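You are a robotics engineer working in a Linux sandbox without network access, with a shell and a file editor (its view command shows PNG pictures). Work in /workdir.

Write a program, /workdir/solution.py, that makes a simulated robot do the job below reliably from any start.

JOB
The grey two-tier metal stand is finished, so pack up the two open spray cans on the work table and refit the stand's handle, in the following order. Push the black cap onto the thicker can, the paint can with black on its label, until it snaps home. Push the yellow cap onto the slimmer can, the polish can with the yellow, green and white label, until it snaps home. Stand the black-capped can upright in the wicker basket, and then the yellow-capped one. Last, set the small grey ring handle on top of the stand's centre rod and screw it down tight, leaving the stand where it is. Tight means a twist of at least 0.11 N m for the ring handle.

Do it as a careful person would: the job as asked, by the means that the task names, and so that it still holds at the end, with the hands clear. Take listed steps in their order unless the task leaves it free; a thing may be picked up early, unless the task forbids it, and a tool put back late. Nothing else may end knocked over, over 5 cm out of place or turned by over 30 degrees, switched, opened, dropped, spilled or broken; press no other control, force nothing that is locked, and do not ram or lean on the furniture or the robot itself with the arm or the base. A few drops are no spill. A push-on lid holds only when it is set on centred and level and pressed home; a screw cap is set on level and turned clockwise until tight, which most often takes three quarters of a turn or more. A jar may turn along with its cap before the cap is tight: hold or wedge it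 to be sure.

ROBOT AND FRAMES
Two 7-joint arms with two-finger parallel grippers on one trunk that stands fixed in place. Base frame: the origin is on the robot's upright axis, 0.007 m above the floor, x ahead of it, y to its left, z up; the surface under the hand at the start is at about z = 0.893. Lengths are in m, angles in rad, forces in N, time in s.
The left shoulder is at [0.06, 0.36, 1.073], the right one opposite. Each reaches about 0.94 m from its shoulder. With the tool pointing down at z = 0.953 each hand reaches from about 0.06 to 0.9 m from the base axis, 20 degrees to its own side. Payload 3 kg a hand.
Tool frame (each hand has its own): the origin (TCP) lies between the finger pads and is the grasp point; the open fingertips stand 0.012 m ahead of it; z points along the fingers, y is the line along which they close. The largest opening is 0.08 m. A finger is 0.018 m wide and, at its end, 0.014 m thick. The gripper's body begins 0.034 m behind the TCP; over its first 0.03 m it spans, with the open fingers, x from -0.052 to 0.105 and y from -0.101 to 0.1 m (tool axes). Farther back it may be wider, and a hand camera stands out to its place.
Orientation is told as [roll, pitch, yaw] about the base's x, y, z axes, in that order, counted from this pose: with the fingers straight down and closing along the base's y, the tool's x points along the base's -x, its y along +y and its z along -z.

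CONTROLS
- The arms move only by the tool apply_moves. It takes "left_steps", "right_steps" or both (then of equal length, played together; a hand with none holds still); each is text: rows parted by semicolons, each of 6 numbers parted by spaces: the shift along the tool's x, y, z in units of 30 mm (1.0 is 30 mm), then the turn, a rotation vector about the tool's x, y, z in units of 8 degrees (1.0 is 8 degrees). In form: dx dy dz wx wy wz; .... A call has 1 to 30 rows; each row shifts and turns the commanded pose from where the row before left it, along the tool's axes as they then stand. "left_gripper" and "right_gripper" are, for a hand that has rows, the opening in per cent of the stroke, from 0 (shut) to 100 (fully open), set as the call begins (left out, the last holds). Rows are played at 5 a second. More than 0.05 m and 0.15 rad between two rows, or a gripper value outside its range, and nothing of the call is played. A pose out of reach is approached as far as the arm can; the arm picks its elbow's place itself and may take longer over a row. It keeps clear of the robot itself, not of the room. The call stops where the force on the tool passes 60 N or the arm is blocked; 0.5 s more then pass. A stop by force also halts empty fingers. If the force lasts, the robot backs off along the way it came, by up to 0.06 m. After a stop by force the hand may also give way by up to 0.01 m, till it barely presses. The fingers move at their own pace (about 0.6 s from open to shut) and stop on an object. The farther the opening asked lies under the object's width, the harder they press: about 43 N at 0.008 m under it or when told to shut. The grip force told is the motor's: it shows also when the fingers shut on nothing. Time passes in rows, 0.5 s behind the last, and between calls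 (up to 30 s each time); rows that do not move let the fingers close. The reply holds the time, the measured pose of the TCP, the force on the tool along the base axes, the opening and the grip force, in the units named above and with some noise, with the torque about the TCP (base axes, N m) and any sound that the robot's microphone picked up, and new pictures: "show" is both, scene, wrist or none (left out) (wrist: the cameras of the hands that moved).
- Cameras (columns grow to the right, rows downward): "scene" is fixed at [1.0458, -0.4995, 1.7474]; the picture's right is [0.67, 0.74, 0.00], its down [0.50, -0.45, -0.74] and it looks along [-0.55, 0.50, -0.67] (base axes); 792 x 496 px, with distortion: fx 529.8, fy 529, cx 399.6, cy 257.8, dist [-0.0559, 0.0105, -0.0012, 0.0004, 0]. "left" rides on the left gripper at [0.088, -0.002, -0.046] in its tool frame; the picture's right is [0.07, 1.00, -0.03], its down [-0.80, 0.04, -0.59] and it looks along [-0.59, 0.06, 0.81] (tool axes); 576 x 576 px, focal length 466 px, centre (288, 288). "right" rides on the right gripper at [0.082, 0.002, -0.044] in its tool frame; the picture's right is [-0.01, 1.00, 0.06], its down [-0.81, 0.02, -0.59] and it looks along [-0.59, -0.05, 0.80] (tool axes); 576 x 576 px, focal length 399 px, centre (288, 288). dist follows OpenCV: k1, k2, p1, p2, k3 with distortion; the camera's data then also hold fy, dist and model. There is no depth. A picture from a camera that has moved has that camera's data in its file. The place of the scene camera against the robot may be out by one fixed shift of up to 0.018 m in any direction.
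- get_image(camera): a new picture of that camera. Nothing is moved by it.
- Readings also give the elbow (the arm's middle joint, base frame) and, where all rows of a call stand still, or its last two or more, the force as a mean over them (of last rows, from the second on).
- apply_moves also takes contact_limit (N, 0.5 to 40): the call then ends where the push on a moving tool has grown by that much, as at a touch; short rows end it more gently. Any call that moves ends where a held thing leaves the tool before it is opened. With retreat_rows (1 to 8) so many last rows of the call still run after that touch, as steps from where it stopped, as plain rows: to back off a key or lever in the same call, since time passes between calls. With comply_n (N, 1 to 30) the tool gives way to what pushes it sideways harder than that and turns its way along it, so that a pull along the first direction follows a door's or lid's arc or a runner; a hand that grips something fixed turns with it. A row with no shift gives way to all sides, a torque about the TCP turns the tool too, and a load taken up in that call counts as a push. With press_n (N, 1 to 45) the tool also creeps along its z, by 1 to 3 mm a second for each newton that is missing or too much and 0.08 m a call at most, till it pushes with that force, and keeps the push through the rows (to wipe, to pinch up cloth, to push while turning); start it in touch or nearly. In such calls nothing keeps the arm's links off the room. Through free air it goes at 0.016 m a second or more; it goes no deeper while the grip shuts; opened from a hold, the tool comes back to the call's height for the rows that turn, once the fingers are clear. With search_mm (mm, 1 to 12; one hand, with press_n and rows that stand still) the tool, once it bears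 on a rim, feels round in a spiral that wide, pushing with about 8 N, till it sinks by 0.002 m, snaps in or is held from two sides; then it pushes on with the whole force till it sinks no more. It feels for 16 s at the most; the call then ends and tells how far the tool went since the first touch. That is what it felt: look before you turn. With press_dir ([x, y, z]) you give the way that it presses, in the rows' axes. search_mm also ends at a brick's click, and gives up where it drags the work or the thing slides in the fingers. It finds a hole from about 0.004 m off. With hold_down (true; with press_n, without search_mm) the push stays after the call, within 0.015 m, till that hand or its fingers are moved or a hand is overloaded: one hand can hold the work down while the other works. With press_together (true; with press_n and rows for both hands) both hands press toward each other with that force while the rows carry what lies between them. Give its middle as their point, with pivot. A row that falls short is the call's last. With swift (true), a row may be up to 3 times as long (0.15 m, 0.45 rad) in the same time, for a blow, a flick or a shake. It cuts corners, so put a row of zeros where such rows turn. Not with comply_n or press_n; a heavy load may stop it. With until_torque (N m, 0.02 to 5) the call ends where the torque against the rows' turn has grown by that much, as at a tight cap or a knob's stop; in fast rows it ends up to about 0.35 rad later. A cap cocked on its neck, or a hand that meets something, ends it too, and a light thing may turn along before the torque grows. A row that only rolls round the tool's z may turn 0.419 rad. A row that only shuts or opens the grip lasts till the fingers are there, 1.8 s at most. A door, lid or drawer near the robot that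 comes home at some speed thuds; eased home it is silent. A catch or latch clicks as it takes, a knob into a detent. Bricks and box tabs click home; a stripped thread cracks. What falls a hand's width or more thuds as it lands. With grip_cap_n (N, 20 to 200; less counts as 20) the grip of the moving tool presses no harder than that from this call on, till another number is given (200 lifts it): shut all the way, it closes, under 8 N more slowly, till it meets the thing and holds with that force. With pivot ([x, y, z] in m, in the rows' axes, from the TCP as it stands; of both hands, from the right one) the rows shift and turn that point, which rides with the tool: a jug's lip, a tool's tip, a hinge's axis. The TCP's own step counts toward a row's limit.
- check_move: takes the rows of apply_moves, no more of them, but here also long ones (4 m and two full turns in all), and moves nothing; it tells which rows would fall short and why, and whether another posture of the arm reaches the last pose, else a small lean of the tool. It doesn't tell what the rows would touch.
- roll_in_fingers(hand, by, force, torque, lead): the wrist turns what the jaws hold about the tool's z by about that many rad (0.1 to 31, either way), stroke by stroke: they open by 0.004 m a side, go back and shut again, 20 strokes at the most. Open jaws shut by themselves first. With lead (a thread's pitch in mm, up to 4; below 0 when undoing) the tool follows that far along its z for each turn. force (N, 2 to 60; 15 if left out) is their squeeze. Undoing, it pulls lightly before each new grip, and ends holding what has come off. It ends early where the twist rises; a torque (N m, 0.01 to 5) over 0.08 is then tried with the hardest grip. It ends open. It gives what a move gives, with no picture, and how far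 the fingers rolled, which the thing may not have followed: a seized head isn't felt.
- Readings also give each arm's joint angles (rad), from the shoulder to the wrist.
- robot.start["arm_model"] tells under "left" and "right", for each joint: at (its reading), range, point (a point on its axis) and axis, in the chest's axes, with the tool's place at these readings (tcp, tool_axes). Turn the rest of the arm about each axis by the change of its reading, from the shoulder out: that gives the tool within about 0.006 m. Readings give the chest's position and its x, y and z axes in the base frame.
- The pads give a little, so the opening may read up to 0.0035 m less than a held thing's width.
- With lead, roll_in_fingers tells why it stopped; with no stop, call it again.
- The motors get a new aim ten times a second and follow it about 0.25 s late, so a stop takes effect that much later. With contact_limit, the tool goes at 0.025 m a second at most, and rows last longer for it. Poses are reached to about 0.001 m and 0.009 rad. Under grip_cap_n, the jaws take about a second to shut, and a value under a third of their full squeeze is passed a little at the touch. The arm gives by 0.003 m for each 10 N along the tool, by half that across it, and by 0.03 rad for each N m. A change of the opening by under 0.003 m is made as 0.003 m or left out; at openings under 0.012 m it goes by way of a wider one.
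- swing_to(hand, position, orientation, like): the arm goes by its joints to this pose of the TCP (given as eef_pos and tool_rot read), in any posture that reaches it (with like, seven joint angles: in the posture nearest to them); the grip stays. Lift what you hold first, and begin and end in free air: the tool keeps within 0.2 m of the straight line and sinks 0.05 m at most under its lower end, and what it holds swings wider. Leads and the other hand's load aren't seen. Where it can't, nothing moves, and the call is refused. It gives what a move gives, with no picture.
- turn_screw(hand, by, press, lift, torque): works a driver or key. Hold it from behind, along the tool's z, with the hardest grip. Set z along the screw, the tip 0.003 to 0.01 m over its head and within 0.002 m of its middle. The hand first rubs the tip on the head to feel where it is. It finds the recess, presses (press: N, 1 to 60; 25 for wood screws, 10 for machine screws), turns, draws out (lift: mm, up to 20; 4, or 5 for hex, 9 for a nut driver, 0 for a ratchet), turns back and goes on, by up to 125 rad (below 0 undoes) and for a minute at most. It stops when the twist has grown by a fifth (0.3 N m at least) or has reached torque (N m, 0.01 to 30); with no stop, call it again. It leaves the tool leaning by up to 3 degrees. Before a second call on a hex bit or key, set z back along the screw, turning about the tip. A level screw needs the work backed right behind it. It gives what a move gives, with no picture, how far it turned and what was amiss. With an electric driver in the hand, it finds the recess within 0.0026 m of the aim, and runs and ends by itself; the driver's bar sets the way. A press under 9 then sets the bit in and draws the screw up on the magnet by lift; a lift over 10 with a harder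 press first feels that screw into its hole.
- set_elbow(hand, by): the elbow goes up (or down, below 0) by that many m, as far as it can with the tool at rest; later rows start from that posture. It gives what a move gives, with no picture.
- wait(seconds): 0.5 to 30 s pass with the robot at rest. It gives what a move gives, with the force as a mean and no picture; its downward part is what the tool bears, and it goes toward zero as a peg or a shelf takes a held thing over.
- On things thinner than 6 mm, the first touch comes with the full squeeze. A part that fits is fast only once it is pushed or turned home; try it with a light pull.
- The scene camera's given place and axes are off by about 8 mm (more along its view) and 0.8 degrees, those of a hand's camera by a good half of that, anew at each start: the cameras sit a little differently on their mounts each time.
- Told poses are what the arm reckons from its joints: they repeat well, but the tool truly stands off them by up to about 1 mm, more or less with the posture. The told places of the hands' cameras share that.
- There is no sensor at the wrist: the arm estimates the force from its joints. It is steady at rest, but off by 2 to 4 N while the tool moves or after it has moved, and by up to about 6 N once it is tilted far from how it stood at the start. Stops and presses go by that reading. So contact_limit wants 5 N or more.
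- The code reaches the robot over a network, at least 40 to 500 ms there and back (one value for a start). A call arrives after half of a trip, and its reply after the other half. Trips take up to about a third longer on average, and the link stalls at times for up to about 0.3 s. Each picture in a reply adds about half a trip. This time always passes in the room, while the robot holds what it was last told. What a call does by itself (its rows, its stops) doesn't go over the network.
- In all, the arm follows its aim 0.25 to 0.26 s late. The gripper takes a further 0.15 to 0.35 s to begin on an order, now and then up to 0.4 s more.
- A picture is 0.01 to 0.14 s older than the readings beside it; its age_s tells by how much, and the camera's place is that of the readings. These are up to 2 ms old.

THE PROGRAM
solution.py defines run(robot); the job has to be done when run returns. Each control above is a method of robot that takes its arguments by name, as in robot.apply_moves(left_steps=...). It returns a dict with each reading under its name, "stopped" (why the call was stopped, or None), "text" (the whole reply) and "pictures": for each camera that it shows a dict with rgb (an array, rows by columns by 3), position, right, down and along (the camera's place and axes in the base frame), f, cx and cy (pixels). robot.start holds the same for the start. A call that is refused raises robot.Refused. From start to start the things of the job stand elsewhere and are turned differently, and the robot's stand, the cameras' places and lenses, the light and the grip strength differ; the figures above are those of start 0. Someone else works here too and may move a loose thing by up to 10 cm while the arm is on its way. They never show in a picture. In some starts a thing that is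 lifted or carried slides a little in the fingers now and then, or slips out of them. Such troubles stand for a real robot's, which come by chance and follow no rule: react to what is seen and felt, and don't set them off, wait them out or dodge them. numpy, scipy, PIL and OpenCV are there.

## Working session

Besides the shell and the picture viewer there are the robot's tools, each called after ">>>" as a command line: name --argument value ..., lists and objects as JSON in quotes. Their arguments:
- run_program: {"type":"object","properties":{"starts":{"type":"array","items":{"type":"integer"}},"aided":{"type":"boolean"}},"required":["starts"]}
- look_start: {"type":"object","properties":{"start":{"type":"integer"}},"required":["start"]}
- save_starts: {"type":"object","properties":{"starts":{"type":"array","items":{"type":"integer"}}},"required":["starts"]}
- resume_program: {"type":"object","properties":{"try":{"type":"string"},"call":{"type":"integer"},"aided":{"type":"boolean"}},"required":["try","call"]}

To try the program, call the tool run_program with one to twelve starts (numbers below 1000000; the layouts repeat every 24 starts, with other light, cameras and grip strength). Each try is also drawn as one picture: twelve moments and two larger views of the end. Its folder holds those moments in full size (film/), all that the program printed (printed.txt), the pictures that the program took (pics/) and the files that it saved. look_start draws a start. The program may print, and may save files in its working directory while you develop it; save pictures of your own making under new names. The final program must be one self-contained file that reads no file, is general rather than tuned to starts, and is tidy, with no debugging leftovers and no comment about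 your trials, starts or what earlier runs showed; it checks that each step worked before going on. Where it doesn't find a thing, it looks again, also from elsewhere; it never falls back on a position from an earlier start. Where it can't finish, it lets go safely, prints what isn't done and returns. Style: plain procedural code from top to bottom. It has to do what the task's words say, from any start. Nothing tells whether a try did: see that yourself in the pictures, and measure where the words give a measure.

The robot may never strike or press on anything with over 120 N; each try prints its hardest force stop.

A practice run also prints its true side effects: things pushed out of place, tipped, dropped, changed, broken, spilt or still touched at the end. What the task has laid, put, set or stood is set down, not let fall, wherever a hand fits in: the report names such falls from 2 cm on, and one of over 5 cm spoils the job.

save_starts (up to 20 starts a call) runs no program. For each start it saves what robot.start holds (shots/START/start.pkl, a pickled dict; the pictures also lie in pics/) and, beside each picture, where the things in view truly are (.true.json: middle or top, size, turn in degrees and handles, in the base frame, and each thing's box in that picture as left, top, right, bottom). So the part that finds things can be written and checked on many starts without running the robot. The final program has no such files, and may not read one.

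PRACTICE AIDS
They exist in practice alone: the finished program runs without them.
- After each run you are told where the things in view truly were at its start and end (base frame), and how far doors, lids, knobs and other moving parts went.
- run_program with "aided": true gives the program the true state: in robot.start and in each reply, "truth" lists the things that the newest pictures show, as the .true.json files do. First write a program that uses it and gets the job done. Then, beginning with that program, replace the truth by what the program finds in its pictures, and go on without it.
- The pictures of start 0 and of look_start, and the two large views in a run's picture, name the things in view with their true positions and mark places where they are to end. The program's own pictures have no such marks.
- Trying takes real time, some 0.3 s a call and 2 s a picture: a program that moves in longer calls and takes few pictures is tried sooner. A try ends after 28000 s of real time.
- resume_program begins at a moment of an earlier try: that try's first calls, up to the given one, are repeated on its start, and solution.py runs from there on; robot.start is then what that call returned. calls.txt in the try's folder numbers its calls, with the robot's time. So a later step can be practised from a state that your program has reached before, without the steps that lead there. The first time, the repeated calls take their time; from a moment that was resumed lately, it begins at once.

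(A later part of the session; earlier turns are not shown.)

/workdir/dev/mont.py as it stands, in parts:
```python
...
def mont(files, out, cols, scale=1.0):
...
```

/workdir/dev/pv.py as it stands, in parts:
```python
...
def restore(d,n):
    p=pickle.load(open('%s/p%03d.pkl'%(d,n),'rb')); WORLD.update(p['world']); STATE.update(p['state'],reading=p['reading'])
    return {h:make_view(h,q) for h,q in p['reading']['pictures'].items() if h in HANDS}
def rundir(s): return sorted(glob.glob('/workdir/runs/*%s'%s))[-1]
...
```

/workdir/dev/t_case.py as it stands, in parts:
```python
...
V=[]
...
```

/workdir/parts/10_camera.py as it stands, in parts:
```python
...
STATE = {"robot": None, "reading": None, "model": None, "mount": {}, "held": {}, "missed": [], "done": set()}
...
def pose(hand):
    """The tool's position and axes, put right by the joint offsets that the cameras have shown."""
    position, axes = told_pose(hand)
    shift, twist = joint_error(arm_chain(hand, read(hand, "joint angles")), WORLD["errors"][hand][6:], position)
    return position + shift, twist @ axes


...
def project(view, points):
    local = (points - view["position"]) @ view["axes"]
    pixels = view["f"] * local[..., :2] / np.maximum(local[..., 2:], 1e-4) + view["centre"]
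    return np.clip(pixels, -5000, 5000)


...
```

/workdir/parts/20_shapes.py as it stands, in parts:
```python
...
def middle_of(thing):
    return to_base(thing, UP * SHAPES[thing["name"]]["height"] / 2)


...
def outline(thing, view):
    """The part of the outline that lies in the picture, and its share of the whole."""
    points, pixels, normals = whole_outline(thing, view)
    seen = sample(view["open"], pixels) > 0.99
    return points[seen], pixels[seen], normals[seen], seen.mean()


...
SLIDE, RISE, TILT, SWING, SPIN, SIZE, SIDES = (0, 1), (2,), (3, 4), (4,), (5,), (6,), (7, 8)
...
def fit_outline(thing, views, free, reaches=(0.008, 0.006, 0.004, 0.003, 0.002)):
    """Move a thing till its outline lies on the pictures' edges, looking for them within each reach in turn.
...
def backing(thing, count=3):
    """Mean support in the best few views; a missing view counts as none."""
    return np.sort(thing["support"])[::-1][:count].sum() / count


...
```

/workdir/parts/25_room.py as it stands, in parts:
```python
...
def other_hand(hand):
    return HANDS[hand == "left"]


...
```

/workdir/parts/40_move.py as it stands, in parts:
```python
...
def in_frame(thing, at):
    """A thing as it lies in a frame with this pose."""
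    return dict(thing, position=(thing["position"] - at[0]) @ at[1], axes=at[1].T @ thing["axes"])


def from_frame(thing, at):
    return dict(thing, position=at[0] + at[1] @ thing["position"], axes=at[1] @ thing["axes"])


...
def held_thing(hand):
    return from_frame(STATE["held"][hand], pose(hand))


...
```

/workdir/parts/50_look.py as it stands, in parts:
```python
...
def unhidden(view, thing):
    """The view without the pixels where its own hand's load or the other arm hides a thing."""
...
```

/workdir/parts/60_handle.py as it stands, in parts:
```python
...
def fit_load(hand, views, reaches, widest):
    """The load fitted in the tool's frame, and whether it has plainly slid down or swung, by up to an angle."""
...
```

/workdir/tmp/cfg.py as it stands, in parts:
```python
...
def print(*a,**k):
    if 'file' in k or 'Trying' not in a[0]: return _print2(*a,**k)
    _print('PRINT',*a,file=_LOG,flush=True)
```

```bash
cd /workdir; cat dev/trace.py; head -c 1500 runs/042_start101/calls.txt; cat runs/042_start100/printed.txt runs/042_start106/printed.txt
```

```text
# ================= dev tracing (not part of the final program)
import pickle as _pk, time as _tm, traceback as _tb, sys as _sys, re as _re
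_LOG=open('log.txt','w'); _N={'call':0,'pic':0,'truth':{}}
np.set_printoptions(precision=4,suppress=True,linewidth=220)
def _log(*a): print(*a,file=_LOG,flush=True)
def _f(v,k=1000): return '['+' '.join('%.0f'%(x*k) for x in np.ravel(v))+']'
def _g(v,k=1000): return '['+' '.join('%.1f'%(x*k) for x in np.ravel(v))+']'
def _truths(r):
    T={}
    for t in r.get('truth',[]) or []:
        n=t['name']
        if n=='lid': n='black cap' if t['size'][2]/t['size'][0]<0.85 else 'yellow cap'
        if 'top' in t: n='floor'
        T[{'spray can':'black can','furniture polish can':'yellow can','two-tier stand':'stand','wicker basket':'basket','ring handle':'ring','white paint lid':'tin'}.get(n,n)]=t
    return T
def _who():
    f=_sys._getframe(2); names=[]
    while f and f.f_code.co_name!='run':
        if f.f_code.co_name not in('play','move','act','w','<listcomp>'): names.append(f.f_code.co_name)
        f=f.f_back
    return '<'.join(names[:3])
_act=act
def act(control,**a):
    r=_act(control,**a); _N['call']+=1
    hs=[h for h in HANDS if h+'_steps' in a or a.get('hand')==h] or list(STATE['held']) or ['right']
    extra=[l.split(';')[0].replace('stopped in row','STOP').replace('the force on the tool changed by as much as was asked','touch')[:150] if l.startswith('stopped') else l[:150] for l in r['text'].split('\n') if not l.startswith(('left_','right_','chest','t:')) and 'joints allow' not in l]
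    if r.get('pictures'):
        _N['truth'].update(_truths(r)); _N['pic']+=1
        _pk.dump({'reading':r,'world':WORLD,'state':{k:v for k,v in STATE.items() if k not in('robot','reading')}},open('p%03d.pkl'%_N['call'],'wb'))
    for h in hs[-1:] if len(hs)>1 else hs:
        _log('%3d t%.0f %s %s'%(_N['call'],r['t'],_who(),h[0]),_f(r[h+'_eef_pos']),_f(r[h+'_tool_rot'],57.3),'F',_f(r[h+'_contact_force'],1),'Tz%.2f w%.1f'%(r[h+'_wrist_torque'][2],1000*r[h+'_width']),'q',_f(r[h+'_joint angles'],10),*extra)
    return r
def _err(th):
    n=th['name'].replace('capped ',''); t=_N['truth'].get(n)
    if not t: return ''
    if n=='basket': return 'err'+_g(to_base(th,UP*0.008)-_N['truth']['floor']['top'])+' tilt %.1f/%s'%(np.degrees(np.arccos(th['axes'][2,2])),t['tilt'])
    c=to_base(th,np.array([0.0065,0,0]) if n=='ring' else UP*SHAPES[n]['height']/2)
    return 'err'+_g(c-t['centre'])+' tilt %.1f/%s'%(np.degrees(np.arccos(np.clip(-th['axes'][2,0] if n=='ring' else th['axes'][2,2],-1,1))),t['tilt'])
def _desc(th): return 'None' if not th else '%s %s m%.2f s%.3f %s'%(th['name'],_f(th['position']),th.get('merit',-1),th['scale'][2],_err(th))
def _wrap(name,after):
    if name not in globals(): return
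    f=globals()[name]
    def w(*a,**k):
        t=_tm.process_time(); r=f(*a,**k); s=after(r,*a); t=_tm.process_time()-t
        if s or t>3: _log('      %s:'%name,s,'(%.1fs)'%t if t>1 else '')
        return r
    globals()[name]=w
_wrap('remember',lambda r,*a:'' if _sys._getframe(2).f_code.co_name=='helpful_move' else _desc(r))
_wrap('backing',lambda r,th,*a:'%s %.2f'%(th['name'],r) if r<0.5 and _sys._getframe(2).f_code.co_name=='refit' else '')
def _reach(r,*a):
    _N['call']+=1
    return '' if r else 'NO '+_f(a[1][-1][0])+_f(a[1][-1][1][:,2],100)+_f(a[1][-1][1][:,0],100)
_wrap('in_reach',_reach)
_wrap('route',lambda r,*a:'' if r else 'NO')
_take=take
def take(name,plans):
    _log('      take',name,*['%s c%.1f t%.0f'%(p['hand'][0],p['cost'],np.degrees(np.arccos(-p['pose'][1][2,2]-1e-12))*-np.sign(p['pose'][1][2,0])) for p in plans[:2]])
    return _take(name,plans)
def _held(r,hand,*a):
    q=STATE['held'][hand]
    return '%s sup %s | '%(_g(q['position']),np.round(q.get('support',0),2))+_desc(r)
_wrap('measure_load',_held); _wrap('measure_ring',_held)
_wrap('thread_holds',lambda r,*a:str(r))
_print=print
def print(*a,**k):
    if 'file' not in k: _print('PRINT',*a,file=_LOG,flush=True)
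    if 'file' not in k and _sys.exc_info()[0] in (KeyError,IndexError): _print(_tb.format_exc()[-900:],file=_LOG,flush=True)
    _print(*a,**k)
_run=run
def run(robot):
    _N['truth'].update(_truths(robot.start))
    try: _run(robot)
    except (KeyError,IndexError): _log(_tb.format_exc()[-900:]); print(_tb.format_exc()[-150:])
    except (RuntimeError,LookupError) as e: print('ERROR',e)
    except Exception: _log(_tb.format_exc()[-900:]); print(_tb.format_exc()[-150:])
    _log('cpu %.0f'%_tm.process_time())
1 0.9 s apply_moves
2 3.8 s apply_moves
3 7.9 s apply_moves
4 13.0 s apply_moves
5 19.8 s apply_moves
6 24.1 s apply_moves
7 54.7 s check_move
8 57.5 s apply_moves
9 57.8 s check_move
10 61.4 s apply_moves
11 62.4 s apply_moves
12 63.8 s apply_moves
13 67.4 s apply_moves
14 69.3 s apply_moves
15 70.7 s apply_moves
16 71.8 s check_move
17 73.6 s apply_moves
18 74.9 s wait
19 76.7 s apply_moves
20 79.6 s apply_moves
21 79.9 s check_move
22 84.8 s apply_moves
23 85.2 s check_move
24 88.3 s apply_moves
25 89.3 s apply_moves
26 90.9 s set_elbow
27 91.2 s check_move
28 94.4 s apply_moves
29 95.4 s apply_moves
30 95.9 s check_move
31 98.3 s apply_moves
32 99.3 s apply_moves
33 103.2 s check_move
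34 106.2 s apply_moves
35 107.5 s set_elbow
36 107.8 s check_move
37 114.6 s apply_moves
38 115.7 s apply_moves
39 117.1 s apply_moves
40 120.7 s apply_moves
41 122.6 s apply_moves
42 124.0 s apply_moves
43 124.3 s check_move
44 128.2 s apply_moves
45 129.3 s apply_moves
46 132.2 s apply_moves
47 133.4 s wait
48 134.8 s apply_moves
49 136.6 s apply_moves
50 138.2 s apply_moves
51 139.2 s apply_moves
52 141.7 s set_elbow
53 142.1 s check_move
54 145.3 s apply_moves
55 146.3 s apply_moves
56 147.7 s apply_moves
57 151.2 s apply_moves
58 153.5 s apply_moves
59 154.9 s apply_moves
60 155.4 s check_move
61 157.8 s apply_moves
62 159.1 s wait
63 160.9 s apply_moves
64 164.0 s apply_moves
65 164.3 s check_move
66 170.1 s apply_moves
67 170.4 s check_move
68 173.6 s apply_moves
69 174.6 s apply_moveTrying again, since the yellow cap did not snap home.
Trying again, since the yellow cap has come off its can.
Trying again, since the yellow cap is not where it should be.
Trying again, since the yellow capped can is not where it should be.
Trying again, since the black can slipped out of the fingers.
Trying again, since the right hand did not reach its place.
Trying again, since the yellow capped can slipped out of the fingers.
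```

```bash
cd /workdir; n=$(grep -n "did not snap" runs/042_start100/log.txt | head -1 | cut -d: -f1); sed -n "$((n-42)),$((n+75))p" runs/042_start100/log.txt | sed 's/ q \[[^]]*\]//; s/^ *//' | cut -c1-170
```

```text
43 t134 touch_down<set_cap_on<cap_can l [718 -79 1065] [-0 -15 -42] F [1 0 -0] Tz0.36 w65.3 heard: snap STOP 10 (left hand): touch
44 t135 check_load<touch_down<set_cap_on l [718 -79 1065] [-0 -15 -42] F [0 -0 1] Tz0.31 w65.3
45 t136 set_fingers<let_go<set_cap_on l [718 -80 1065] [-0 -15 -42] F [1 1 -2] Tz0.36 w79.9
46 t138 let_go<set_cap_on<cap_can l [715 -76 1084] [-0 -15 -42] F [3 2 -3] Tz0.05 w79.9
47 t140 let_go<set_cap_on<cap_can l [702 -65 1143] [-0 -15 -42] F [2 1 1] Tz0.10 w79.9
remember: black capped can [718 -80 892] m0.87 s0.990 err[-0.3 -0.9 1.1] tilt 0.0/0 
48 t141 look<set_cap_on<cap_can l [702 -66 1142] [-0 -15 -42] F [2 1 1] Tz0.09 w79.9
remember: black capped can [717 -79 892] m0.79 s0.990 err[-0.5 0.7 1.1] tilt 0.0/0 
take yellow cap l c0.7 t-30 l c0.7 t-30
50 t147 go<travel<park r [339 -415 1392] [-0 -0 -0] F [2 -0 -1] Tz0.13 w79.9
52 t152 go<travel<take l [579 73 988] [0 30 -60] F [1 1 0] Tz0.19 w79.9
53 t153 look<take<take l [579 73 988] [0 30 -60] F [2 1 0] Tz0.20 w79.9
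remember: yellow cap [556 110 892] m1.00 s0.910 err[-0.0 -0.2 0.6] tilt 0.0/0 
54 t154 go<take<take l [573 80 976] [-0 30 -61] F [2 -1 -1] Tz0.10 w79.9
55 t158 take<take<fetch_cap l [556 110 916] [0 30 -61] F [1 2 -1] Tz0.21 w79.9
56 t160 set_fingers<take<take l [557 109 916] [0 30 -61] F [2 1 1] Tz0.16 w47.5
57 t162 go<take<take l [557 111 929] [-0 30 -61] F [0 -1 0] Tz-0.16 w47.5
59 t168 go<travel<hover l [786 168 1138] [0 30 -120] F [4 -2 -0] Tz0.29 w46.7
61 t173 go<travel<point_camera r [610 -71 1272] [-19 -24 71] F [1 0 2] Tz0.01 w79.9
62 t174 look<watch<set_cap_on r [610 -71 1272] [-19 -24 71] F [1 0 1] Tz0.01 w79.9
measure_load: [-10.5 0.0 29.8] sup 0 | yellow cap [789 172 1107] m-1.00 s0.910 err[-0.5 -1.6 3.7] tilt 13.8/1 
remember: yellow can [788 169 892] m0.89 s0.910 err[0.5 0.9 0.6] tilt 0.0/0 
63 t176 go<set_cap_on<cap_can l [789 171 1115] [-0 16 -120] F [3 -1 1] Tz0.30 w49.4
64 t178 touch_down<set_cap_on<cap_can l [789 172 1086] [0 16 -120] F [2 0 1] Tz0.28 w51.8
65 t180 touch_down<set_cap_on<cap_can l [788 171 1082] [0 17 -120] F [0 -2 -0] Tz0.29 w51.8 STOP 6 (left hand): touch
66 t181 check_load<touch_down<set_cap_on l [788 171 1082] [0 17 -120] F [0 -2 -0] Tz0.30 w51.8
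67 t183 touch_down<set_cap_on<cap_can l [788 171 1082] [0 17 -120] F [0 -2 -1] Tz0.32 w51.8 STOP 4 (left hand): touch
68 t184 check_load<touch_down<set_cap_on l [789 171 1082] [0 16 -120] F [1 -0 -2] Tz0.20 w51.8
69 t186 touch_down<set_cap_on<cap_can l [789 171 1082] [0 16 -120] F [2 0 0] Tz0.29 w51.8 STOP 4 (left hand): touch
70 t187 check_load<touch_down<set_cap_on l [789 171 1082] [0 16 -120] F [2 0 -0] Tz0.29 w51.8
71 t189 set_fingers<let_go<set_cap_on l [789 171 1082] [0 16 -120] F [2 0 -1] Tz0.28 w79.9 heard: thud
72 t191 let_go<set_cap_on<cap_can l [786 166 1101] [0 16 -120] F [0 -1 -4] Tz0.11 w79.9
73 t192 let_go<set_cap_on<cap_can l [778 151 1158] [0 16 -120] F [2 2 -1] Tz0.19 w79.9
remember: yellow capped can [788 169 892] m0.89 s0.910 err[0.5 0.9 0.6] tilt 0.0/0 
74 t193 look<set_cap_on<cap_can l [778 152 1159] [0 16 -120] F [4 0 -1] Tz0.25 w79.9
remember: yellow capped can [786 172 892] m0.72 s0.910 err[-0.7 -1.1 0.6] tilt 0.0/0 
75 t196 set_fingers<snap_cap<cap_can l [777 152 1159] [0 16 -120] F [3 0 -1] Tz0.24 w0.0
77 t199 go<travel<snap_cap l [787 170 1124] [-0 -15 -81] F [3 2 -2] Tz0.07 w0.0
78 t200 touch_down<snap_cap<cap_can l [788 169 1117] [0 -15 -81] F [1 1 -0] Tz0.26 w0.0
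79 t204 touch_down<snap_cap<cap_can l [787 169 1089] [0 -15 -81] F [1 1 0] Tz0.27 w0.0
80 t207 snap_cap<cap_can l [788 169 1134] [0 -15 -81] F [1 2 0] Tz0.21 w0.0
81 t209 set_fingers<snap_cap<cap_can l [788 169 1134] [0 -15 -81] F [1 2 -2] Tz0.21 w79.9
PRINT Trying again, since the yellow cap did not snap home.
82 t210 rise<look_round<known l [787 168 1197] [0 -15 -81] F [1 1 -2] Tz0.28 w79.9
84 t215 go<travel<park r [339 -414 1391] [0 -0 0] F [1 -1 0] Tz0.03 w79.9
86 t218 go<travel<point_camera l [671 322 1286] [7 -4 -74] F [1 0 -0] Tz0.29 w79.9
87 t219 look<look_round<known l [672 321 1285] [7 -4 -74] F [2 -0 -0] Tz0.34 w79.9
89 t222 go<travel<point_camera l [662 167 1268] [12 7 -42] F [2 0 0] Tz0.09 w79.9
90 t223 look<look_round<known l [662 167 1268] [12 7 -43] F [2 0 1] Tz0.11 w79.9
92 t228 go<travel<point_camera l [630 80 1288] [-7 -5 37] F [1 2 1] Tz0.26 w79.9
93 t229 look<look_round<known l [630 80 1288] [-7 -5 37] F [2 2 1] Tz0.27 w79.9
remember: yellow can [788 173 892] m0.79 s0.910 err[0.1 -0.0 0.6] tilt 0.4/0 
PRINT Trying again, since the yellow cap has come off its can.
95 t257 go<travel<point_camera l [589 348 1294] [14 -9 -70] F [2 2 -0] Tz0.14 w79.9
96 t258 look<look_round<known l [589 348 1294] [14 -9 -70] F [2 2 -1] Tz0.15 w79.9
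98 t262 go<travel<point_camera l [590 211 1290] [0 -7 -18] F [-0 1 -2] Tz0.24 w79.9
99 t263 look<look_round<known l [590 212 1290] [0 -7 -19] F [-0 1 -2] Tz0.27 w79.9
101 t266 go<travel<point_camera l [549 74 1300] [2 -12 14] F [3 -1 -1] Tz0.37 w79.9
102 t267 look<look_round<known l [549 74 1300] [2 -12 14] F [2 0 -1] Tz0.35 w79.9
remember: yellow cap [790 44 940] m0.82 s0.910 err[2.6 -0.8 0.6] tilt 180.0/180 
take yellow cap l c2.7 t20
104 t277 go<travel<take l [777 69 995] [0 -20 -60] F [2 2 -1] Tz0.35 w79.9
105 t278 look<take<take l [777 69 995] [0 -20 -60] F [1 -0 -2] Tz0.35 w79.9
remember: yellow cap [786 45 940] m0.97 s0.910 err[-0.6 0.4 0.6] tilt 180.0/180 
106 t279 go<take<take l [775 66 980] [0 -20 -59] F [1 0 -1] Tz0.32 w79.9
107 t283 take<take<turn_up l [786 47 915] [-0 -20 -59] F [2 3 0] Tz0.15 w79.9
108 t285 set_fingers<take<take l [786 47 915] [-0 -20 -59] F [2 2 -0] Tz0.19 w47.5
109 t286 go<take<take l [786 46 928] [-0 -20 -59] F [2 -0 -3] Tz0.11 w47.5
111 t291 go<travel<hover l [479 2 943] [0 50 -60] F [3 0 -2] Tz0.24 w47.5
112 t292 touch_down<set_down<turn_up l [477 0 936] [0 50 -60] F [-0 2 -1] Tz0.13 w47.5
113 t295 touch_down<set_down<turn_up l [478 0 925] [0 50 -60] F [2 1 -1] Tz0.21 w47.5 STOP 9 (left hand): touch
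114 t296 check_load<touch_down<set_down l [478 0 925] [0 50 -60] F [2 2 -1] Tz0.20 w47.5
remember: yellow cap [489 -20 934] m-1.00 s0.910 err[-309.2 -45.5 10.2] tilt 110.2/180 
115 t298 set_fingers<let_go<set_down l [478 -0 925] [0 50 -60] F [2 -0 0] Tz0.10 w79.9
116 t299 let_go<set_down<turn_up l [486 -13 938] [0 50 -60] F [4 1 -3] Tz0.07 w79.9
117 t301 let_go<set_down<turn_up l [510 -53 976] [-0 50 -60] F [0 0 -1] Tz0.09 w79.9
remember: yellow cap [490 -21 918] m-1.00 s0.910 err[-309.1 -45.0 2.6] tilt 90.0/180 
118 t302 look<set_down<turn_up l [510 -53 976] [-0 50 -60] F [0 -0 -1] Tz0.01 w79.9
backing: yellow cap 0.31 
PRINT Trying again, since the yellow cap is not where it should be.
119 t304 rise<look_round<known l [509 -52 998] [-0 50 -60] F [3 1 -1] Tz0.09 w79.9
121 t309 go<travel<park l [338 414 1390] [0 0 0] F [2 3 0] Tz0.12 w79.9
123 t313 go<travel<point_camera r [294 5 1286] [-6 -3 -4] F [1 1 -1] Tz0.13 w79.9
124 t314 look<look_round<known r [294 5 1286] [-6 -3 -4] F [1 1 -1] Tz0.11 w79.9
125 t316 raise_elbow<travel<point_camera r [294 5 1286] [-6 -3 -4] F [2 0 -0] Tz0.06 w79.9 right hand out of reach, approached as far as the arm can: row 1
127 t319 go<travel<point_camera r [398 -102 1274] [0 6 30] F [1 -0 -1] Tz-0.22 w79.9
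128 t320 look<look_round<known r [397 -102 1274] [0 6 30] F [1 -0 -1] Tz-0.21 w79.9
130 t324 go<travel<point_camera r [465 -216 1287] [-6 -3 86] F [1 0 2] Tz0.05 w79.9
131 t325 look<look_round<known r [465 -216 1287] [-6 -3 86] F [1 0 1] Tz0.05 w79.9
remember: yellow cap [496 -29 918] m0.91 s0.910 err[-0.1 0.7 0.6] tilt 90.0/90 
take yellow cap l c1.3 t-0 l c1.3 t-10
133 t334 go<travel<park r [340 -414 1392] [0 -0 0] F [2 0 -1] Tz0.02 w79.9
134 t335 raise_elbow<travel<take l [339 413 1390] [0 0 0] F [1 2 1] Tz0.24 w79.9 left hand out of reach, approached as far as the arm can: row 1
136 t339 go<travel<take l [486 -11 1003] [-0 -0 -60] F [1 2 -3] Tz0.11 w79.9
137 t340 look<take<take l [486 -11 1003] [-0 -0 -60] F [1 1 -3] Tz0.11 w79.9
remember: yellow cap [496 -29 918] m1.00 s0.910 err[0.0 0.7 0.6] tilt 90.0/90 
138 t342 go<take<take l [486 -11 987] [-0 0 -61] F [2 -1 0] Tz0.26 w79.9
139 t346 take<take<fetch_cap l [486 -11 917] [0 0 -61] F [2 1 -0] Tz0.32 w79.9
140 t348 set_fingers<take<take l [486 -11 917] [0 -0 -61] F [2 1 0] Tz0.32 w46.4
141 t349 go<take<take l [487 -10 932] [0 -0 -61] F [1 2 -1] Tz0.03 w46.4
143 t357 go<travel<hover l [579 26 1072] [-54 90 157] F [1 1 -1] Tz0.31 w51.0
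144 t359 go<travel<hover l [788 174 1132] [-140 90 71] F [-0 -2 0] Tz0.25 w51.3
145 t361 raise_elbow<travel<point_camera r [340 -413 1392] [0 -0 0] F [0 -1 1] Tz0.17 w79.9 right hand out of reach, approached as far as the arm can: row 1
147 t366 go<travel<point_camera r [715 -118 1271] [-7 -25 79] F [-1 -0 2] Tz0.09 w79.9
148 t367 look<watch<set_cap_on r [715 -118 1271] [-7 -25 79] F [-0 -0 2] Tz0.10 w79.9
measure_load: [-20.9 0.0 0.0] sup 0 | yellow cap [788 173 1112] m-1.00 s0.910 err[-0.2 -0.2 2.1] tilt 0.4/1 
remember: yellow can [789 176 892] m0.83 s0.910 err[1.1 2.8 0.6] tilt 0.4/0 
149 t369 go<set_cap_on<cap_can l [788 176 1104] [100 90 -49] F [4 0 0] Tz0.56 w51.6
150 t371 touch_down<set_cap_on<cap_can l [788 177 1076] [116 90 -32] F [1 0 0] Tz0.43 w51.6
151 t373 touch_down<set_cap_on<cap_can l [788 177 1066] [-155 90 56] F [2 -0 1] Tz0.51 w51.6 STOP 9 (left hand): touch
152 t375 check_load<touch_down<set_cap_on l [788 177 1066] [-156 90 55] F [1 -0 1] Tz0.52 w51.6
153 t376 set_fingers<let_go<set_cap_on l [788 177 1066] [-156 90 56] F [3 -1 -0] Tz0.55 w79.7
154 t378 let_go<set_cap_on<cap_can l [771 167 1066] [-158 90 54] F [3 -0 0] Tz0.57 w79.4
155 t380 let_go<set_cap_on<cap_can l [719 136 1064] [-158 90 54] F [3 2 -1] Tz0.14 w79.4
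remember: yellow capped can [789 176 892] m0.83 s0.910 err[1.1 2.8 0.6] tilt 0.4/0 
156 t381 look<set_cap_on<cap_can l [719 136 1064] [-156 90 55] F [2 2 -1] Tz0.17 w79.4
backing: yellow capped can 0.08 
PRINT Trying again, since the yellow capped can is not where it should be.
```

```bash
cd /workdir; n=$(grep -n "did not reach" runs/042_start106/log.txt | head -1 | cut -d: -f1); sed -n "$((n-14)),$((n+12))p" runs/042_start106/log.txt | sed 's/^ *//' | cut -c1-230
```

```text
78 t229 set_fingers<snap_cap<cap_can r [478 -21 1177] [0 0 46] F [-0 -1 -2] Tz-0.12 w79.6 q [4 -1 3 19 0 13 -1]
take yellow can r c4.3 t-75 r c4.8 t-82
route:  (5.9s)
in_reach: NO [936 -27 1072][62 74 -26][17 20 97] 
route:  (3.7s)
81 t258 go<travel<take r [840 -11 1235] [-22 78 148] F [-1 -2 2] Tz0.20 w79.6 q [5 6 0 12 -15 7 -14]
82 t260 go<travel<take r [852 -12 1074] [-1 82 169] F [-0 -1 1] Tz0.00 w79.6 q [6 8 -1 13 -19 7 -10]
83 t261 check_posture<travel<take r [852 -12 1074] [-1 82 169] F [-0 -1 1] Tz-0.01 w79.6 q [6 8 -1 13 -19 7 -10] right hand out of reach, approached as far as the arm can: row 1
84 t262 look<take<take r [852 -12 1074] [-1 82 170] F [-0 -1 1] Tz-0.01 w79.6 q [6 8 -1 13 -19 7 -10]
remember: yellow can [937 -28 909] m0.76 s1.060 err[1.1 -1.4 -1.2] tilt 0.0/0 
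85 t264 go<take<take r [868 -12 1070] [-0 82 167] F [-1 -0 4] Tz0.14 w79.6 q [5 8 -1 11 -18 7 -11]
86 t267 take<take<make_room r [935 -28 1064] [-0 82 167] F [-0 -1 1] Tz0.03 w79.6 q [4 13 0 5 -16 6 -14]
87 t269 set_fingers<take<take r [935 -28 1063] [1 83 168] F [0 -1 2] Tz0.01 w60.8 q [4 13 0 5 -16 6 -14]
88 t270 go<take<take r [935 -28 1063] [3 82 170] F [-0 -1 1] Tz-0.05 w60.8 q [4 13 0 5 -16 6 -15] right hand out of reach, approached as far as the arm can: row 1 (row 1: the arm is stretched; short by 0.003 m and 0.0 rad)
PRINT Trying again, since the right hand did not reach its place.
route: NO 
route: NO 
90 t279 go<travel<hover r [685 -78 961] [-0 -8 -180] F [-1 -2 -4] Tz-0.07 w60.8 q [-0 7 5 15 -3 12 -26]
91 t280 touch_down<set_down<put_aside r [685 -79 953] [-0 -9 -180] F [-1 -2 -1] Tz-0.05 w60.8 q [-0 7 5 14 -3 12 -26]
92 t283 touch_down<set_down<put_aside r [686 -79 944] [-0 -9 180] F [-0 -2 -4] Tz-0.05 w60.8 q [-0 7 5 14 -3 12 -26] STOP 7 (right hand): touch
93 t284 check_load<touch_down<set_down r [684 -80 945] [-0 -8 180] F [-0 -1 -1] Tz-0.16 w60.8 q [-0 7 5 15 -3 12 -26]
94 t286 touch_down<set_down<put_aside r [686 -80 941] [-0 -9 180] F [-0 -2 -0] Tz0.04 w60.8 q [-0 7 5 14 -3 12 -26] STOP 5 (right hand): touch
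95 t287 check_load<touch_down<set_down r [686 -79 942] [-0 -9 180] F [1 -2 -2] Tz-0.09 w60.8 q [-0 7 5 15 -3 12 -26]
remember: yellow can [533 -79 943] m-1.00 s1.060 err[-298.0 -52.7 -73.1] tilt 90.7/0 
96 t289 set_fingers<let_go<set_down r [685 -80 941] [0 -8 180] F [0 -2 0] Tz0.04 w79.6 q [-0 7 5 15 -3 12 -26]
97 t291 let_go<set_down<put_aside r [688 -80 961] [0 -8 180] F [-2 -2 -2] Tz-0.12 w79.6 q [-0 7 5 14 -3 12 -26]
98 t292 let_go<set_down<put_aside r [696 -80 1021] [0 -8 180] F [-1 -1 -2] Tz-0.30 w79.6 q [0 7 6 13 -3 14 -26]
```

```bash
cd /workdir/dev; cat t_case.py; cat > t_ml.py <<'EOF'
from pv import *
d=rundir(sys.argv[1]); n=int(sys.argv[2]); V=restore(d,n)
hand=list(STATE['held'])[0]; v=V[other_hand(hand)]
held=STATE['held'][hand]; before=held_thing(hand)
views=[in_frame(unhidden(v,before),pose(hand))]
stayed=fit_outline(held,views,SLIDE+RISE,(0.007,0.005,0.004,0.004))
seen,pl=fit_load(hand,[v],(0.007,0.005,0.004,0.004),0.24)
print('stayed',stayed['support'],backing(stayed,1),stayed['position']-held['position'],'moved',seen['support'],pl,seen['position']-held['position'])
ims=[]
for th in (before,from_frame(stayed,pose(hand)),from_frame(seen,pose(hand))):
    im=np.ascontiguousarray(v['rgb'][...,::-1]); c=project(v,middle_of(before)).astype(int); k=4
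    im=cv2.resize(im,None,fx=k,fy=k,interpolation=cv2.INTER_CUBIC); u=unhidden(v,before)
    cv2.drawContours(im,[q*k for q in cv2.findContours((u['open']<0.5).astype(np.uint8),cv2.RETR_LIST,cv2.CHAIN_APPROX_NONE)[0]],-1,(0,255,0),1)
    for q in outline(th,v)[1]: cv2.circle(im,tuple((q*k+1.5).round().astype(int).tolist()),2,(0,0,255),-1)
    im=np.pad(im,((300,300),(300,300),(0,0))); ims.append(im[c[1]*k+12:c[1]*k+588,c[0]*k+12:c[0]*k+588][::-1,::-1].copy())
mont(ims,'/workdir/tmp/ml1.png',3,0.8)
EOF
python3 t_ml.py 042_start100 62; sed -n '/^def whole_outline/,$p' ../parts/20_shapes.py
```

```text
# usage: t_case.py run "name" "calls" "statement"
from t_pack import *
from pv import restore,rundir
V=[]
for n in eval(sys.argv[3]): V+=list(restore(rundir(sys.argv[1]),n).values())
name=sys.argv[2]
if name not in WORLD['things']: seek(name,V,around(WORLD['lost'][name]['position'],0.28))
t=time.time()
try: exec(sys.argv[4])
except RuntimeError as e: S.append('FAIL %s'%e)
print(*S,'%.1fs'%(time.time()-t))
stayed [0.1333] 0.13333334 [ 0.0017  0.0025 -0.001 ] moved [0.5625] True [ 0.0034 -0.0002  0.0106]
def whole_outline(thing, view):
    """The outline's points in the thing's axes, their pixels, and their normals in the picture."""
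    eye = (view["position"] - thing["position"]) @ thing["axes"] / thing["scale"]
    pieces = [[half @ part["axes"].T for half in part_outline(part, eye @ part["axes"])]
              for part in SHAPES[thing["name"]]["parts"]]
    points, tangents = (np.vstack(half) for half in zip(*pieces))
    pixels = project(view, to_base(thing, points))
    along = unit(project(view, to_base(thing, points + 0.001 * tangents)) - pixels)
    return points, pixels, along[:, ::-1] * [1, -1]


def outline(thing, view):
    """The part of the outline that lies in the picture, and its share of the whole."""
    points, pixels, normals = whole_outline(thing, view)
    seen = sample(view["open"], pixels) > 0.99
    return points[seen], pixels[seen], normals[seen], seen.mean()


def edge_strength(edge):
    return np.clip(edge / 0.04 - 0.4, 0, 1)


def nearest_edges(view, weights, pixels, normals, reach):
    """For each outline point, how many pixels off along its normal the best edge lies, and its strength."""
    steps = np.arange(-np.ceil(reach) - 2, np.ceil(reach) + 2.1, 0.5)
    line = pixels[:, None] + steps[:, None] * normals[:, None]
    sideways = 1.5 * normals[:, None, ::-1] * [1, -1]
    one, middle, other = (sample(view["tones"], line + k * sideways) * weights for k in (-1, 0, 1))
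    across = np.linalg.norm(np.gradient((one + middle + other) / 3, 0.5, axis=1), axis=2)
    inside = sum(sample(view["open"], line + k * sideways) for k in (-1, 1)) > 1.99
    edge = (across - np.linalg.norm(one - other, axis=2) / 3) * ndimage.minimum_filter1d(inside, 7, axis=1)
    edge = ndimage.gaussian_filter1d(edge, 1.0, axis=1)
    peaks = (edge >= np.roll(edge, 1, axis=1)) & (edge >= np.roll(edge, -1, axis=1)) & (np.abs(steps) <= reach)
    worth = peaks * np.clip(edge, 0, 0.15) * np.exp(-(steps / reach) ** 2)
    rows, best = np.arange(len(pixels)), np.clip(worth.argmax(axis=1), 1, len(steps) - 2)
    low, top, high = (edge[rows, best + k] for k in (-1, 0, 1))
    fine = np.clip(0.25 * (high - low) / np.maximum(2 * top - low - high, 1e-6), -0.25, 0.25)
    return steps[best] + fine, edge_strength(top * peaks[rows, best])


# The entries of a change (see changed) that a fit may vary.
SLIDE, RISE, TILT, SWING, SPIN, SIZE, SIDES = (0, 1), (2,), (3, 4), (4,), (5,), (6,), (7, 8)


def changed(thing, change):
    """The thing shifted (0-2), turned about the base's axes (3-5), scaled (6) and stretched sideways (7, 8)."""
    return dict(thing, position=thing["position"] + change[:3], axes=turn(change[3:6]) @ thing["axes"],
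                scale=thing["scale"] * (1 + change[6]) * (1 + np.append(change[7:], 0)))


def fit_outline(thing, views, free, reaches=(0.008, 0.006, 0.004, 0.003, 0.002)):
    """Move a thing till its outline lies on the pictures' edges, looking for them within each reach in turn.

    The result's "support" holds, for each view that shows it, the share of its outline that found an edge.
    """
    nudges = np.eye(9)[list(free)] * [1, 1, 1, 20, 20, 20, 10, 10, 10] * 0.001
    for reach in reaches:
        slopes, gaps, weights, support = [], [], [], []
        for view in views:
            points, pixels, normals, share = outline(thing, view)
            if share < 0.25:
                continue
            fineness = view["f"] / max(np.linalg.norm(to_base(thing, points.mean(axis=0)) - view["position"]), 0.05)
            gap, strength = nearest_edges(view, tone_weights(thing), pixels, normals, max(2.0, reach * fineness))
            close = max(0.9, 0.4 * reaches[-1] * fineness)
            support.append(np.mean(strength * (np.abs(gap) < 1.3 * close)))
            slopes.append(np.column_stack([np.sum((project(view, to_base(changed(thing, nudge), points)) - pixels)
                                                  * normals, axis=1) for nudge in nudges]) / close)
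            gaps.append(gap / close)
            weights.append(strength)
        if not support:
            return dict(thing, support=np.zeros(0))
        slope, gap, weight = np.vstack(slopes), np.concatenate(gaps), np.concatenate(weights)
        step = np.zeros(len(nudges))
        for width in (8.0, 4.0, 2.0, 1.0, 0.7, 0.7):
            trust = slope.T * weight / (1 + ((gap - slope @ step) / width) ** 2)
            step = np.linalg.solve(trust @ slope + 0.2 * np.eye(len(step)), trust @ gap)
        thing = dict(changed(thing, step @ nudges), support=np.array(support))
    return thing


def backing(thing, count=3):
    """Mean support in the best few views; a missing view counts as none."""
    return np.sort(thing["support"])[::-1][:count].sum() / count


def fit_best(guesses, views, free, reaches):
    """The best fit from among the few guesses that lie nearest to edges as they are."""
    rated = [fit_outline(guess, views, free[:1], reaches[:1])["support"].sum() for guess in guesses]
    fits = [fit_outline(guesses[k], views, free, reaches) for k in sorted({0, *np.argsort(rated)[-4:]})]
    return max(fits, key=lambda thing: thing["support"].sum() + 0.03 * (thing is fits[0]))
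```

View /workdir/tmp/ml1.png

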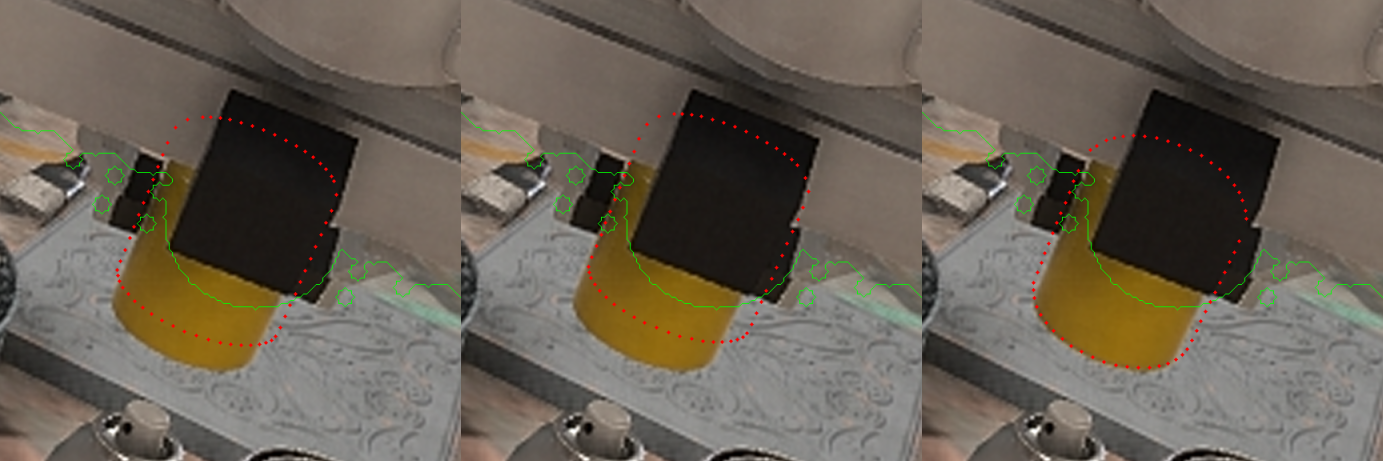

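```bash
cd /workdir; grep -H "measure_load" runs/0[234]*/log.txt | sed -E 's/runs\/([^/]*)\/log.txt: *measure_load: (\[[^]]*\]).*\| ([a-z ]*) \[.*err(\[[^]]*\]) tilt ([0-9.]*)\/([0-9]*).*/\1|\3|\2|\4|\5|\6/' | awk -F'|' '($2 ~ /cap$/ && ($5>2.5 || $6>2)) || ($5-$6>3 || $6-$5>3)' | cut -c1-150 | head -60; grep -h "measure_load" runs/0[234]*/log.txt | wc -l
```

```text
026_start48|black capped can|[-132.4 0.0 49.0]|[-5.5 -3.3 1.2]|7.4|1
026_start49|yellow cap|[-26.5 0.0 33.3]|[-3.4 -2.6 -17.1]|4.0|0
026_start49|yellow cap|[-26.5 0.0 33.3]|[-2.6 -2.9 -16.7]|0.3|4
026_start49|yellow cap|[-27.5 0.0 35.2]|[-0.5 0.4 -19.8]|8.0|3
026_start49|yellow cap|[-27.5 0.0 35.2]|[1.5 2.0 -19.5]|0.1|11
026_start49|yellow cap|[-27.5 0.0 35.2]|[2.3 2.1 -18.9]|0.3|11
026_start49|yellow cap|[-27.5 0.0 35.2]|[2.4 2.7 -19.0]|0.2|11
026_start49|yellow cap|[-27.5 0.0 35.2]|[1.5 2.5 -19.2]|0.2|11
026_start52|yellow cap|[-20.5 0.0 31.0]|[-0.5 -1.7 -12.4]|4.6|1
026_start52|yellow cap|[-14.3 0.0 24.0]|[-1.0 -0.8 -3.1]|4.0|5
026_start52|black capped can|[-126.1 0.0 60.2]|[-7.6 -7.5 -0.3]|7.4|3
026_start53|yellow capped can|[-153.3 0.0 49.9]|[13.3 4.8 59.8]|8.0|4
031_start58|ring|[-12.0 -0.0 18.7]|[0.2 -8.3 -26.9]|27.5|52
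031_start58|ring|[-12.0 -0.0 18.7]|[0.4 -8.6 -26.5]|27.6|52
031_start58|ring|[-12.0 -0.0 18.7]|[-0.3 -8.3 -27.4]|27.4|51
031_start58|ring|[-12.0 -0.0 18.8]|[-0.2 -8.3 -27.4]|27.5|51
031_start58|ring|[-12.5 -0.0 19.3]|[0.1 -7.8 -27.3]|27.5|51
031_start58|ring|[-12.7 -0.0 19.0]|[0.3 -7.9 -27.2]|27.5|51
031_start58|ring|[-12.5 -0.0 19.1]|[0.1 -8.1 -27.0]|27.6|51
033_start63|yellow capped can|[-182.2 0.0 46.3]|[1.3 -1.7 -1.5]|3.5|0
035_start70|yellow cap|[-33.6 0.0 12.0]|[-6.8 2.0 2.1]|5.0|7
035_start77|black cap|[-46.6 0.0 4.6]|[-1.5 -3.9 -5.3]|12.3|170
035_start77|black cap|[-46.6 0.0 4.6]|[-1.4 -3.4 -6.3]|0.1|178
036_start84|yellow cap|[-19.6 0.0 36.9]|[-0.1 0.3 1.6]|3.0|2
040_start14|black capped can|[-119.2 0.0 31.3]|[-0.0 -2.4 6.1]|8.2|5
042_start100|yellow cap|[-10.5 0.0 29.8]|[-0.5 -1.6 3.7]|13.8|1
456
```

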